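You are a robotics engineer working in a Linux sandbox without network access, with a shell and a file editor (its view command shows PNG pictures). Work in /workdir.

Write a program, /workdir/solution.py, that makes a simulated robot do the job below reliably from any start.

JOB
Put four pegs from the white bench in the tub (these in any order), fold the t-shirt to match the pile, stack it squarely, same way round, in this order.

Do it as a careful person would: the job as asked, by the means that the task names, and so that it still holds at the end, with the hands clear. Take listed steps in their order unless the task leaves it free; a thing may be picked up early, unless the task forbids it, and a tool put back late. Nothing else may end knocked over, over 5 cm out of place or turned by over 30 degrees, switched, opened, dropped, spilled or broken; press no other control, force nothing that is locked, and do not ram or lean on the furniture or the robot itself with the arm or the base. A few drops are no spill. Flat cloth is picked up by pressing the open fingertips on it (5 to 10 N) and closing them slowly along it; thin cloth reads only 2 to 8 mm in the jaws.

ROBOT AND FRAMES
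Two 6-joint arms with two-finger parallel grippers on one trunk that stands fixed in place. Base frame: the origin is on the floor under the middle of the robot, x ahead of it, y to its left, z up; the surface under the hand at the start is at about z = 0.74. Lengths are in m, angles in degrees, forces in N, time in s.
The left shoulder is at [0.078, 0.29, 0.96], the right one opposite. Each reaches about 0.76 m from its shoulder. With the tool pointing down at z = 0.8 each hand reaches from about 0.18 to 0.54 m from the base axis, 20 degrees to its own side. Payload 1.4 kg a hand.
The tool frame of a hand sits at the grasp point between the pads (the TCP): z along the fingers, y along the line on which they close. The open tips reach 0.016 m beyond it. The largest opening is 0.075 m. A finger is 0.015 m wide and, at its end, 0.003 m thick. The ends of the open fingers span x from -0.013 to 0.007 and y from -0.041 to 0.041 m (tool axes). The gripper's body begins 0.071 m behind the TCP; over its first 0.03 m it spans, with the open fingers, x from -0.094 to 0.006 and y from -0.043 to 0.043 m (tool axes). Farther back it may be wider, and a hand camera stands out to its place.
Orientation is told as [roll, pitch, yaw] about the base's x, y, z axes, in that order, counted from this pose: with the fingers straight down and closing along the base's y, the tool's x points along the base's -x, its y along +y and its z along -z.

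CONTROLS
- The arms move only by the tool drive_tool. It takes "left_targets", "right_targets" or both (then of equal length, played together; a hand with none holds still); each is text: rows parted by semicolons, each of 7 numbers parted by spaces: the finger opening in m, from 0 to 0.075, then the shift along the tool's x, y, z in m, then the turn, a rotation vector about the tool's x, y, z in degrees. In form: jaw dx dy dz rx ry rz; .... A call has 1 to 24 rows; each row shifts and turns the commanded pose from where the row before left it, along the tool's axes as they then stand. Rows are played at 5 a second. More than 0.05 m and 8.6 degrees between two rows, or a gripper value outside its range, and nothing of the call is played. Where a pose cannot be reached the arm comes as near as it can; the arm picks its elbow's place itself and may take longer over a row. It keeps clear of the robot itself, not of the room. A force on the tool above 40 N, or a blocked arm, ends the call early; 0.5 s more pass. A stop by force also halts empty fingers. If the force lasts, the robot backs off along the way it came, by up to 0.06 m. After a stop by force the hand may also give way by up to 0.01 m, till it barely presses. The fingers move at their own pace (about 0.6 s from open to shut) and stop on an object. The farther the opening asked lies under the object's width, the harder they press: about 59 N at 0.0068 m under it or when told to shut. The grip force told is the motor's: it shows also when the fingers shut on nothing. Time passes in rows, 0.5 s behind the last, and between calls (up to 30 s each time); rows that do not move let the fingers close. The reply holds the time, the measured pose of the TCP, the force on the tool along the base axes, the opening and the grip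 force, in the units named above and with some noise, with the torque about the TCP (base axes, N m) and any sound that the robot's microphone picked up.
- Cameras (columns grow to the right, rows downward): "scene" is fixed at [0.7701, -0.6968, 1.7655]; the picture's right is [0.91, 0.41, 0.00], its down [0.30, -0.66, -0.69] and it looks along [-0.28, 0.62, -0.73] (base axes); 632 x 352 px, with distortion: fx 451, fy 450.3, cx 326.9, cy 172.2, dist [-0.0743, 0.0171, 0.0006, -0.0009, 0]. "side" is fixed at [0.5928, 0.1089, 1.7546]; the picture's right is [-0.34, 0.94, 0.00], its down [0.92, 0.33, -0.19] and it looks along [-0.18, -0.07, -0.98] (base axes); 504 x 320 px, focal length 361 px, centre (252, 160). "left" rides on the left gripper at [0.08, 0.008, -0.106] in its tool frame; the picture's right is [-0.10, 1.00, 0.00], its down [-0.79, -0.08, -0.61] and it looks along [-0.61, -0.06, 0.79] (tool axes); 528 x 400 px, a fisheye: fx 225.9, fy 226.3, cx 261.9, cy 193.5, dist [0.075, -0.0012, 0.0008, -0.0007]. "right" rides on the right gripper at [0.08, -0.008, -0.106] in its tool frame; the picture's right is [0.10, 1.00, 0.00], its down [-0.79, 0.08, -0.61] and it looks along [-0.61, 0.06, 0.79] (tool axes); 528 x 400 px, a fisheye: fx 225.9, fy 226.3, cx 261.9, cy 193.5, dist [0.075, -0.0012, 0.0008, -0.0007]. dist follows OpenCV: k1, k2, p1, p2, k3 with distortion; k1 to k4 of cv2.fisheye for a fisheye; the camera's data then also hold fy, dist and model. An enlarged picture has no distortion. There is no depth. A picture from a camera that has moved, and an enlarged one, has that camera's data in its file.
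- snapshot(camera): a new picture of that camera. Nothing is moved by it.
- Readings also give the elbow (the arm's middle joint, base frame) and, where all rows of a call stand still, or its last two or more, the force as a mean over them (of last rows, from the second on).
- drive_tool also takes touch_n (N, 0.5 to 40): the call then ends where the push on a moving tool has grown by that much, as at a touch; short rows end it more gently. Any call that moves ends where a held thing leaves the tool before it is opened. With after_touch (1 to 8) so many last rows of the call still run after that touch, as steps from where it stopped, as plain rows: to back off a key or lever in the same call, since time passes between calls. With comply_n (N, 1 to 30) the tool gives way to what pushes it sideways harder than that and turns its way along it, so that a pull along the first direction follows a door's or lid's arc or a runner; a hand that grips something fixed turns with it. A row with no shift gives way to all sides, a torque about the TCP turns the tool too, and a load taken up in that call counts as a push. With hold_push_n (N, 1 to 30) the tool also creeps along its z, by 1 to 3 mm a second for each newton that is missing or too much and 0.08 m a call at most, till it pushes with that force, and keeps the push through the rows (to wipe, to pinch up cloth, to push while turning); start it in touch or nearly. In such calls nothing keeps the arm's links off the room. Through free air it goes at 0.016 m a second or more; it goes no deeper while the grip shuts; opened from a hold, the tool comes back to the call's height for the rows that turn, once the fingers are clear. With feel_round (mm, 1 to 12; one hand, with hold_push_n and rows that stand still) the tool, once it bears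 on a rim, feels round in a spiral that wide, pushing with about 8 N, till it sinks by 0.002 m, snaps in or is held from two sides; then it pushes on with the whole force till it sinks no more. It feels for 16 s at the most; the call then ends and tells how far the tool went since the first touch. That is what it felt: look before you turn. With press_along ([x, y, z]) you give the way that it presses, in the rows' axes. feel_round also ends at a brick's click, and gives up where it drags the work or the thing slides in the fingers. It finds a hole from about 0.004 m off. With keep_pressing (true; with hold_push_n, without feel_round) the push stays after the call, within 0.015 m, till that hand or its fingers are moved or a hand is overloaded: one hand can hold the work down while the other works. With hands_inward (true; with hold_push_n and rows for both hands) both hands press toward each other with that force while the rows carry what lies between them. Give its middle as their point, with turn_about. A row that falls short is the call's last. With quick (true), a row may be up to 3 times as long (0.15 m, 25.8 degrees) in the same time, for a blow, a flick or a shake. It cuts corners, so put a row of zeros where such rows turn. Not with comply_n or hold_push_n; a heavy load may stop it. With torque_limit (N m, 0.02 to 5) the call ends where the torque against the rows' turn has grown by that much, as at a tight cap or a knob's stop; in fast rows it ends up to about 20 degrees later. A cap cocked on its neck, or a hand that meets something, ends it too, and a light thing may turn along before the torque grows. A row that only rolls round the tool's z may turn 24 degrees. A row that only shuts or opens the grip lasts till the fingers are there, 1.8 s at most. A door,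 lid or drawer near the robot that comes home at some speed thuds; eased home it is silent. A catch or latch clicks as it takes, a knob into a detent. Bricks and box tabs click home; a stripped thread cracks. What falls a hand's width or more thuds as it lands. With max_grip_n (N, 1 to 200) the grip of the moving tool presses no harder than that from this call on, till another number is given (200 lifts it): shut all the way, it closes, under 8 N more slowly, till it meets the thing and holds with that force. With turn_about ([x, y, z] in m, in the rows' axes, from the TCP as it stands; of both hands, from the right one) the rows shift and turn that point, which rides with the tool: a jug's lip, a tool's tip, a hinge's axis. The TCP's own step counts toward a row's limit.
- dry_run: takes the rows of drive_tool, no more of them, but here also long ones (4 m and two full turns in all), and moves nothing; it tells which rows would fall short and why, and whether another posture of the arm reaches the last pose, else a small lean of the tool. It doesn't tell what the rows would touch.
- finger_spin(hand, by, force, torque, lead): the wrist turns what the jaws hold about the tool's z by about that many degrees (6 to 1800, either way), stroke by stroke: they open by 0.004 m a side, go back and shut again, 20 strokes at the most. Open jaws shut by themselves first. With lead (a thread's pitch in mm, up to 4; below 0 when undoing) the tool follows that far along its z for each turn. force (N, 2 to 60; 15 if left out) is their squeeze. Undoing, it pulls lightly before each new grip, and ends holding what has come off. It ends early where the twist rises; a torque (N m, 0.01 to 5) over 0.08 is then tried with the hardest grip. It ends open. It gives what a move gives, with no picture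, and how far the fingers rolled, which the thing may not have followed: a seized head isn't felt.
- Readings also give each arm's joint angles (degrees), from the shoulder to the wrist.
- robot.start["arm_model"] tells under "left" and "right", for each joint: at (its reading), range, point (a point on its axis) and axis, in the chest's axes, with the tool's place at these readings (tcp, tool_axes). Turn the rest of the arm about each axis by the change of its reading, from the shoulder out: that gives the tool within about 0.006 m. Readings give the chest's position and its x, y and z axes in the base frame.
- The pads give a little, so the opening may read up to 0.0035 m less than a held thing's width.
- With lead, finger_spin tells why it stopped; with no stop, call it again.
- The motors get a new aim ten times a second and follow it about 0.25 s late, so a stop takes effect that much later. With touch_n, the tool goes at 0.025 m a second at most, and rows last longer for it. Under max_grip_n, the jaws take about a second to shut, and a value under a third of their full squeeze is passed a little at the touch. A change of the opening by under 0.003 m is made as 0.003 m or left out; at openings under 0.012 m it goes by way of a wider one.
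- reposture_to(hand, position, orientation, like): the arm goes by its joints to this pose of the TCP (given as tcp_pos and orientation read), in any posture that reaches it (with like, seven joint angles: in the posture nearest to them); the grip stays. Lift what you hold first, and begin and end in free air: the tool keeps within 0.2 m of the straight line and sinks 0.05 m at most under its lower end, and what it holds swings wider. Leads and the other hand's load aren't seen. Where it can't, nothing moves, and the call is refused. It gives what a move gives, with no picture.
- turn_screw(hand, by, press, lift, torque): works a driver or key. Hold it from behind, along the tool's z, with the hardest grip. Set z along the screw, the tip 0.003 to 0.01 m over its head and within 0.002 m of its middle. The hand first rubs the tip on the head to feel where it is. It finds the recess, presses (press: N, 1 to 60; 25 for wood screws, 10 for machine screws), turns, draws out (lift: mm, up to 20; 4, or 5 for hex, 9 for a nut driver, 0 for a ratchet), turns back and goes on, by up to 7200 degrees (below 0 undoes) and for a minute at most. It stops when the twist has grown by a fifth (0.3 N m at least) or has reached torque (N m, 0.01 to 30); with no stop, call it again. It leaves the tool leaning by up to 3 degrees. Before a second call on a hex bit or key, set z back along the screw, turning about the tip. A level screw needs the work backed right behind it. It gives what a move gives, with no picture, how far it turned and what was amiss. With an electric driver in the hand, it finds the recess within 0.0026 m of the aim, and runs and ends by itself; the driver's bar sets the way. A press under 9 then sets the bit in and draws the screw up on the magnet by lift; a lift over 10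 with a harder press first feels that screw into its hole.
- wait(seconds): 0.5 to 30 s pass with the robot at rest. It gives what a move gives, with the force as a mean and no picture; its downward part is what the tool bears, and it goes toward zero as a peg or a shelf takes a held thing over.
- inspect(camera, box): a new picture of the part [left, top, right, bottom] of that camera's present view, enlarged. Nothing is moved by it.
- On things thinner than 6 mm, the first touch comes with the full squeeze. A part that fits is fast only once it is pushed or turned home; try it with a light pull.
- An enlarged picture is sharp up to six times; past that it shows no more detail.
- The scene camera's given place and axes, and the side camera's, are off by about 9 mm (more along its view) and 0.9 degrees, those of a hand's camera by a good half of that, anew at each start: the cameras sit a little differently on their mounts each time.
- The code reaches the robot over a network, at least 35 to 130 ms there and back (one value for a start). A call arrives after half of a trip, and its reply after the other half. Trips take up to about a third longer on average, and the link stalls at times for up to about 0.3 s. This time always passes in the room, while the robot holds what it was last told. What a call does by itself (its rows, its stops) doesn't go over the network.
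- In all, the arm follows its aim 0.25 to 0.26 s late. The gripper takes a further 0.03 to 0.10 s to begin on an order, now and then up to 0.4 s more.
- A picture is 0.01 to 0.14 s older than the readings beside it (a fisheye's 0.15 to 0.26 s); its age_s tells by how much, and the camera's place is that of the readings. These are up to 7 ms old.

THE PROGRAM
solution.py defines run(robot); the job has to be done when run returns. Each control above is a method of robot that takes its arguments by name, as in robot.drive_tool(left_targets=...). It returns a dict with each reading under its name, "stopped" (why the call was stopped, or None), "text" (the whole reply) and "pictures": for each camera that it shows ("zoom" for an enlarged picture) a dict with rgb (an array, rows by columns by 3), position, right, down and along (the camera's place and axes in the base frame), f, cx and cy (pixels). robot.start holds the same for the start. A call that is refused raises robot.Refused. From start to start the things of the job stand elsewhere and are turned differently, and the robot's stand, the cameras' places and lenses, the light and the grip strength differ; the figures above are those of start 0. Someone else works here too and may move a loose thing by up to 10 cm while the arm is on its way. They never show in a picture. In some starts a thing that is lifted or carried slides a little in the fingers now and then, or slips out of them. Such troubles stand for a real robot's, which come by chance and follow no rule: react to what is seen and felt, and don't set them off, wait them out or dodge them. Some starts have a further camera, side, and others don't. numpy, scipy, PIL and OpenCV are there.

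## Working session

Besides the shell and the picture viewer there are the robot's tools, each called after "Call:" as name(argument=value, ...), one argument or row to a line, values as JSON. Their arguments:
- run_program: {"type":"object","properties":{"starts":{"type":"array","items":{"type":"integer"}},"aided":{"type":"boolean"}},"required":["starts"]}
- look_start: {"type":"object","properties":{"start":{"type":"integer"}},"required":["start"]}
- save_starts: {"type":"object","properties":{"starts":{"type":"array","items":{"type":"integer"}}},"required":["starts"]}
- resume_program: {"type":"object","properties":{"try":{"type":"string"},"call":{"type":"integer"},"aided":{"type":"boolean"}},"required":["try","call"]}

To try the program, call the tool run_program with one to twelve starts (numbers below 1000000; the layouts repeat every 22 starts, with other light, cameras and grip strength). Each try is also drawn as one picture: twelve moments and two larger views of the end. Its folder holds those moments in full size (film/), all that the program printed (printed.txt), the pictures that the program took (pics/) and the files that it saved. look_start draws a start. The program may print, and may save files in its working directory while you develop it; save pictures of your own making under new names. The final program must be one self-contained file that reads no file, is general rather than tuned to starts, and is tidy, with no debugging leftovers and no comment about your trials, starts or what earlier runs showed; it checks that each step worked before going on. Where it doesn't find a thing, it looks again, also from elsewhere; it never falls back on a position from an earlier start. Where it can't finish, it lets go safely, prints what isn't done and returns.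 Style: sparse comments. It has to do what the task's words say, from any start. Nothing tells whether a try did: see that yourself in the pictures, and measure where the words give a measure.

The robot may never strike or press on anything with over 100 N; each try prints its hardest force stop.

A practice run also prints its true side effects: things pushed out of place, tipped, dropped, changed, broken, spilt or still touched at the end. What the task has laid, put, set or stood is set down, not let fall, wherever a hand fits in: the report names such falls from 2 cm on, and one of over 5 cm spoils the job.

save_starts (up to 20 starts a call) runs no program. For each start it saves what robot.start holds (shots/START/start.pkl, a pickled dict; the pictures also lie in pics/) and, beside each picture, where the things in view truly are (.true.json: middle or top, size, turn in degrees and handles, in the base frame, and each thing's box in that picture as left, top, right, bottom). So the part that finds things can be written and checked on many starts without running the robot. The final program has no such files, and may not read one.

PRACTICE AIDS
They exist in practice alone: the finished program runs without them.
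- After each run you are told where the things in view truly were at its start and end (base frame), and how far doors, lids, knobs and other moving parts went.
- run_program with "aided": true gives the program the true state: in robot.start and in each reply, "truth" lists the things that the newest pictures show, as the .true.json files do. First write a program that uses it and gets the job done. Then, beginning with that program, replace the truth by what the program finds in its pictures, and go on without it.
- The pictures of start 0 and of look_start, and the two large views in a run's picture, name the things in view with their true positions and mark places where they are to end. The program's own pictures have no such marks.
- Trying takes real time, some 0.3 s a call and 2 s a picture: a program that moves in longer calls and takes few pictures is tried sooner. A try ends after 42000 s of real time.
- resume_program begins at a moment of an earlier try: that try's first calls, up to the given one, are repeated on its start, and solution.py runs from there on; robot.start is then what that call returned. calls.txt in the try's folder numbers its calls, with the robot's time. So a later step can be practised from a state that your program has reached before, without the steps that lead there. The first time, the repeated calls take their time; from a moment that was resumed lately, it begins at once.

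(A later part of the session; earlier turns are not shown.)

View /workdir/v/a.png

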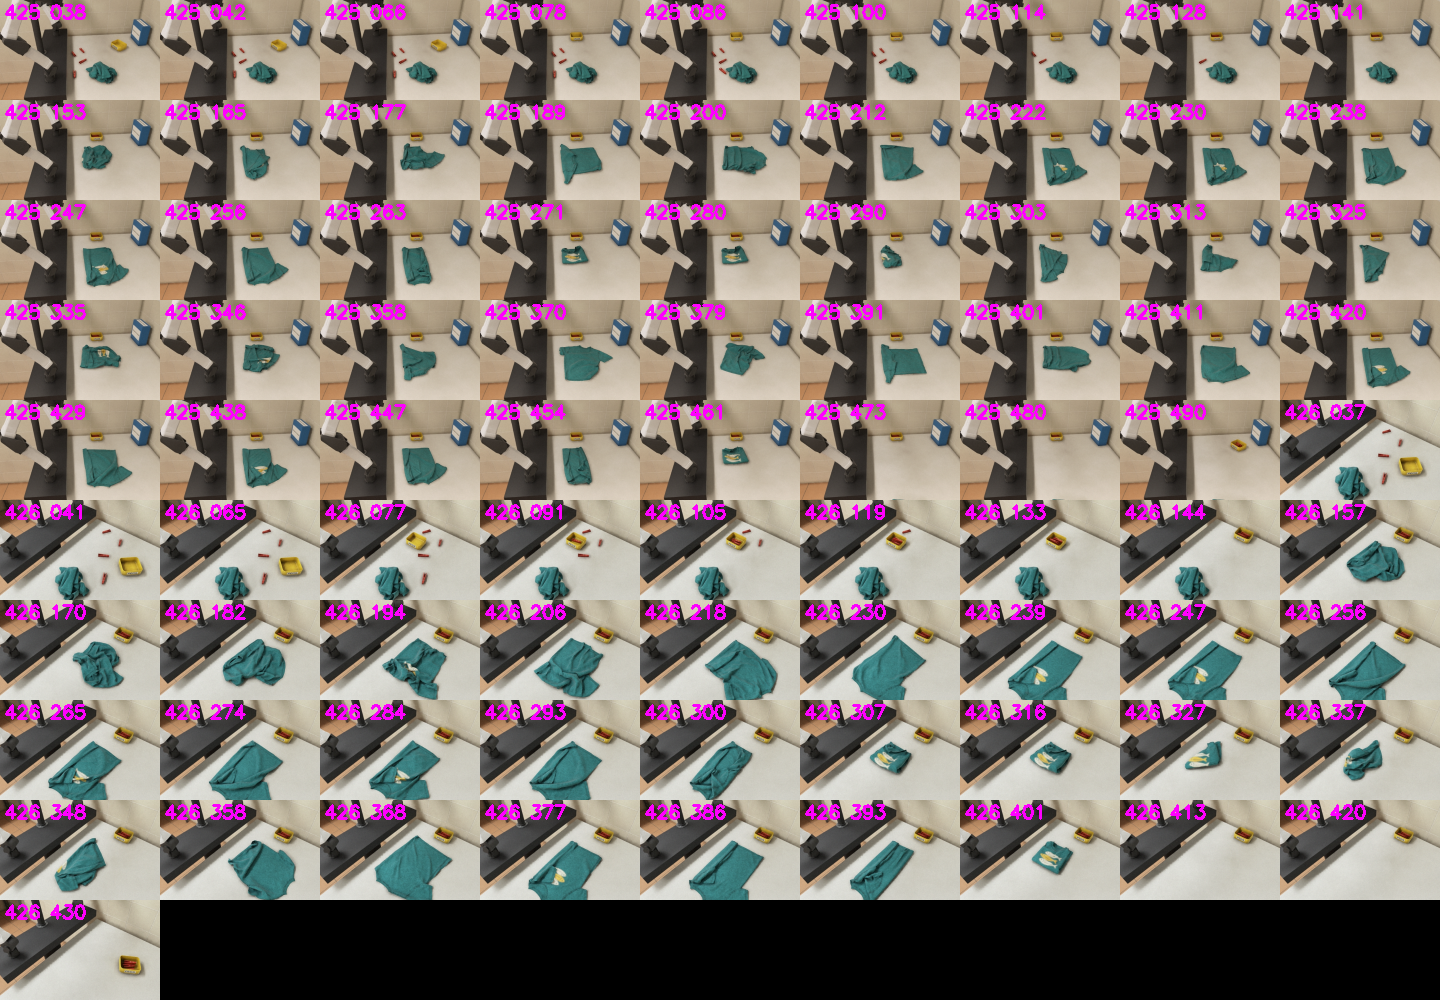

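View /workdir/v/b.png

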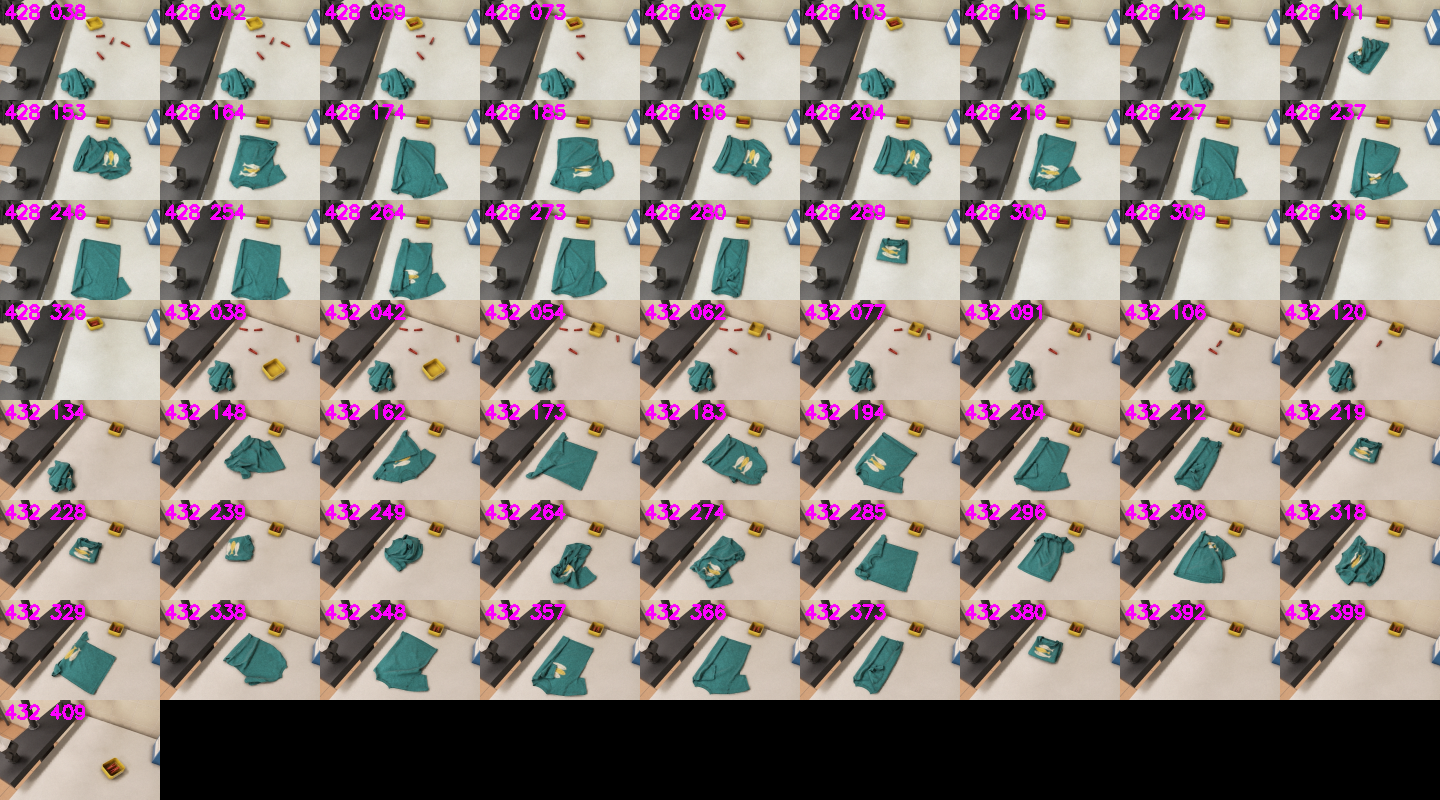

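```bash
cd /workdir; cmp solution.py runs/044_start435/solution.py && echo "identical to the tested file"; python3 -m py_compile solution.py && echo compiles; grep -n "^import\|^from" solution.py; grep -nE "DEV|truth|pickle|open\(|print\(" solution.py
```

```text
identical to the tested file
compiles
3:import contextlib
4:import itertools
5:from collections import Counter, namedtuple
7:import cv2
8:import numpy as np
9:from scipy import ndimage, optimize
10:from scipy.spatial import cKDTree
11:from scipy.spatial.transform import Rotation
834:def footprint(sights, colour, grid, heights, unseen=0.0):
1042:        floor, white = (footprint(self.sights, colour, self.grid, [BENCH]) > 0.5 for colour in ("floor", "white"))
1068:        cloth = morph(footprint(sights, "garment", self.grid, [BENCH + 0.009]) > 0.55, cv2.MORPH_OPEN, 1)
1072:            printed = hull & (footprint(sights, "print", self.grid, [BENCH + 0.012]) > 0.5)
1080:        red = morph(footprint(self.sights, "peg", grid, [BENCH + 0.009]) > 0.4, cv2.MORPH_CLOSE, 1)
1095:        yellow = footprint(self.sights, "tub", grid, [TUB_RIM - 0.025, TUB_RIM]) > 0.55
1105:        cloth = 2 * footprint(self.sights, "cloth", grid, [PILE_TOP - 0.012], 0.5) - 1
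1652:        white, ochre = (footprint(self.bench.sights, colour, grid, [BENCH + 0.008]) for colour in ("white", "ochre"))
1917:        blobs = grid.blobs(morph(footprint([sight], "garment", grid, [rim]) > 0.5, cv2.MORPH_OPEN, 2), 0.015)
2121:    print("Not done: %s. Last trouble: %s." % (undone, job.trouble) if undone else "The job is done.")
```

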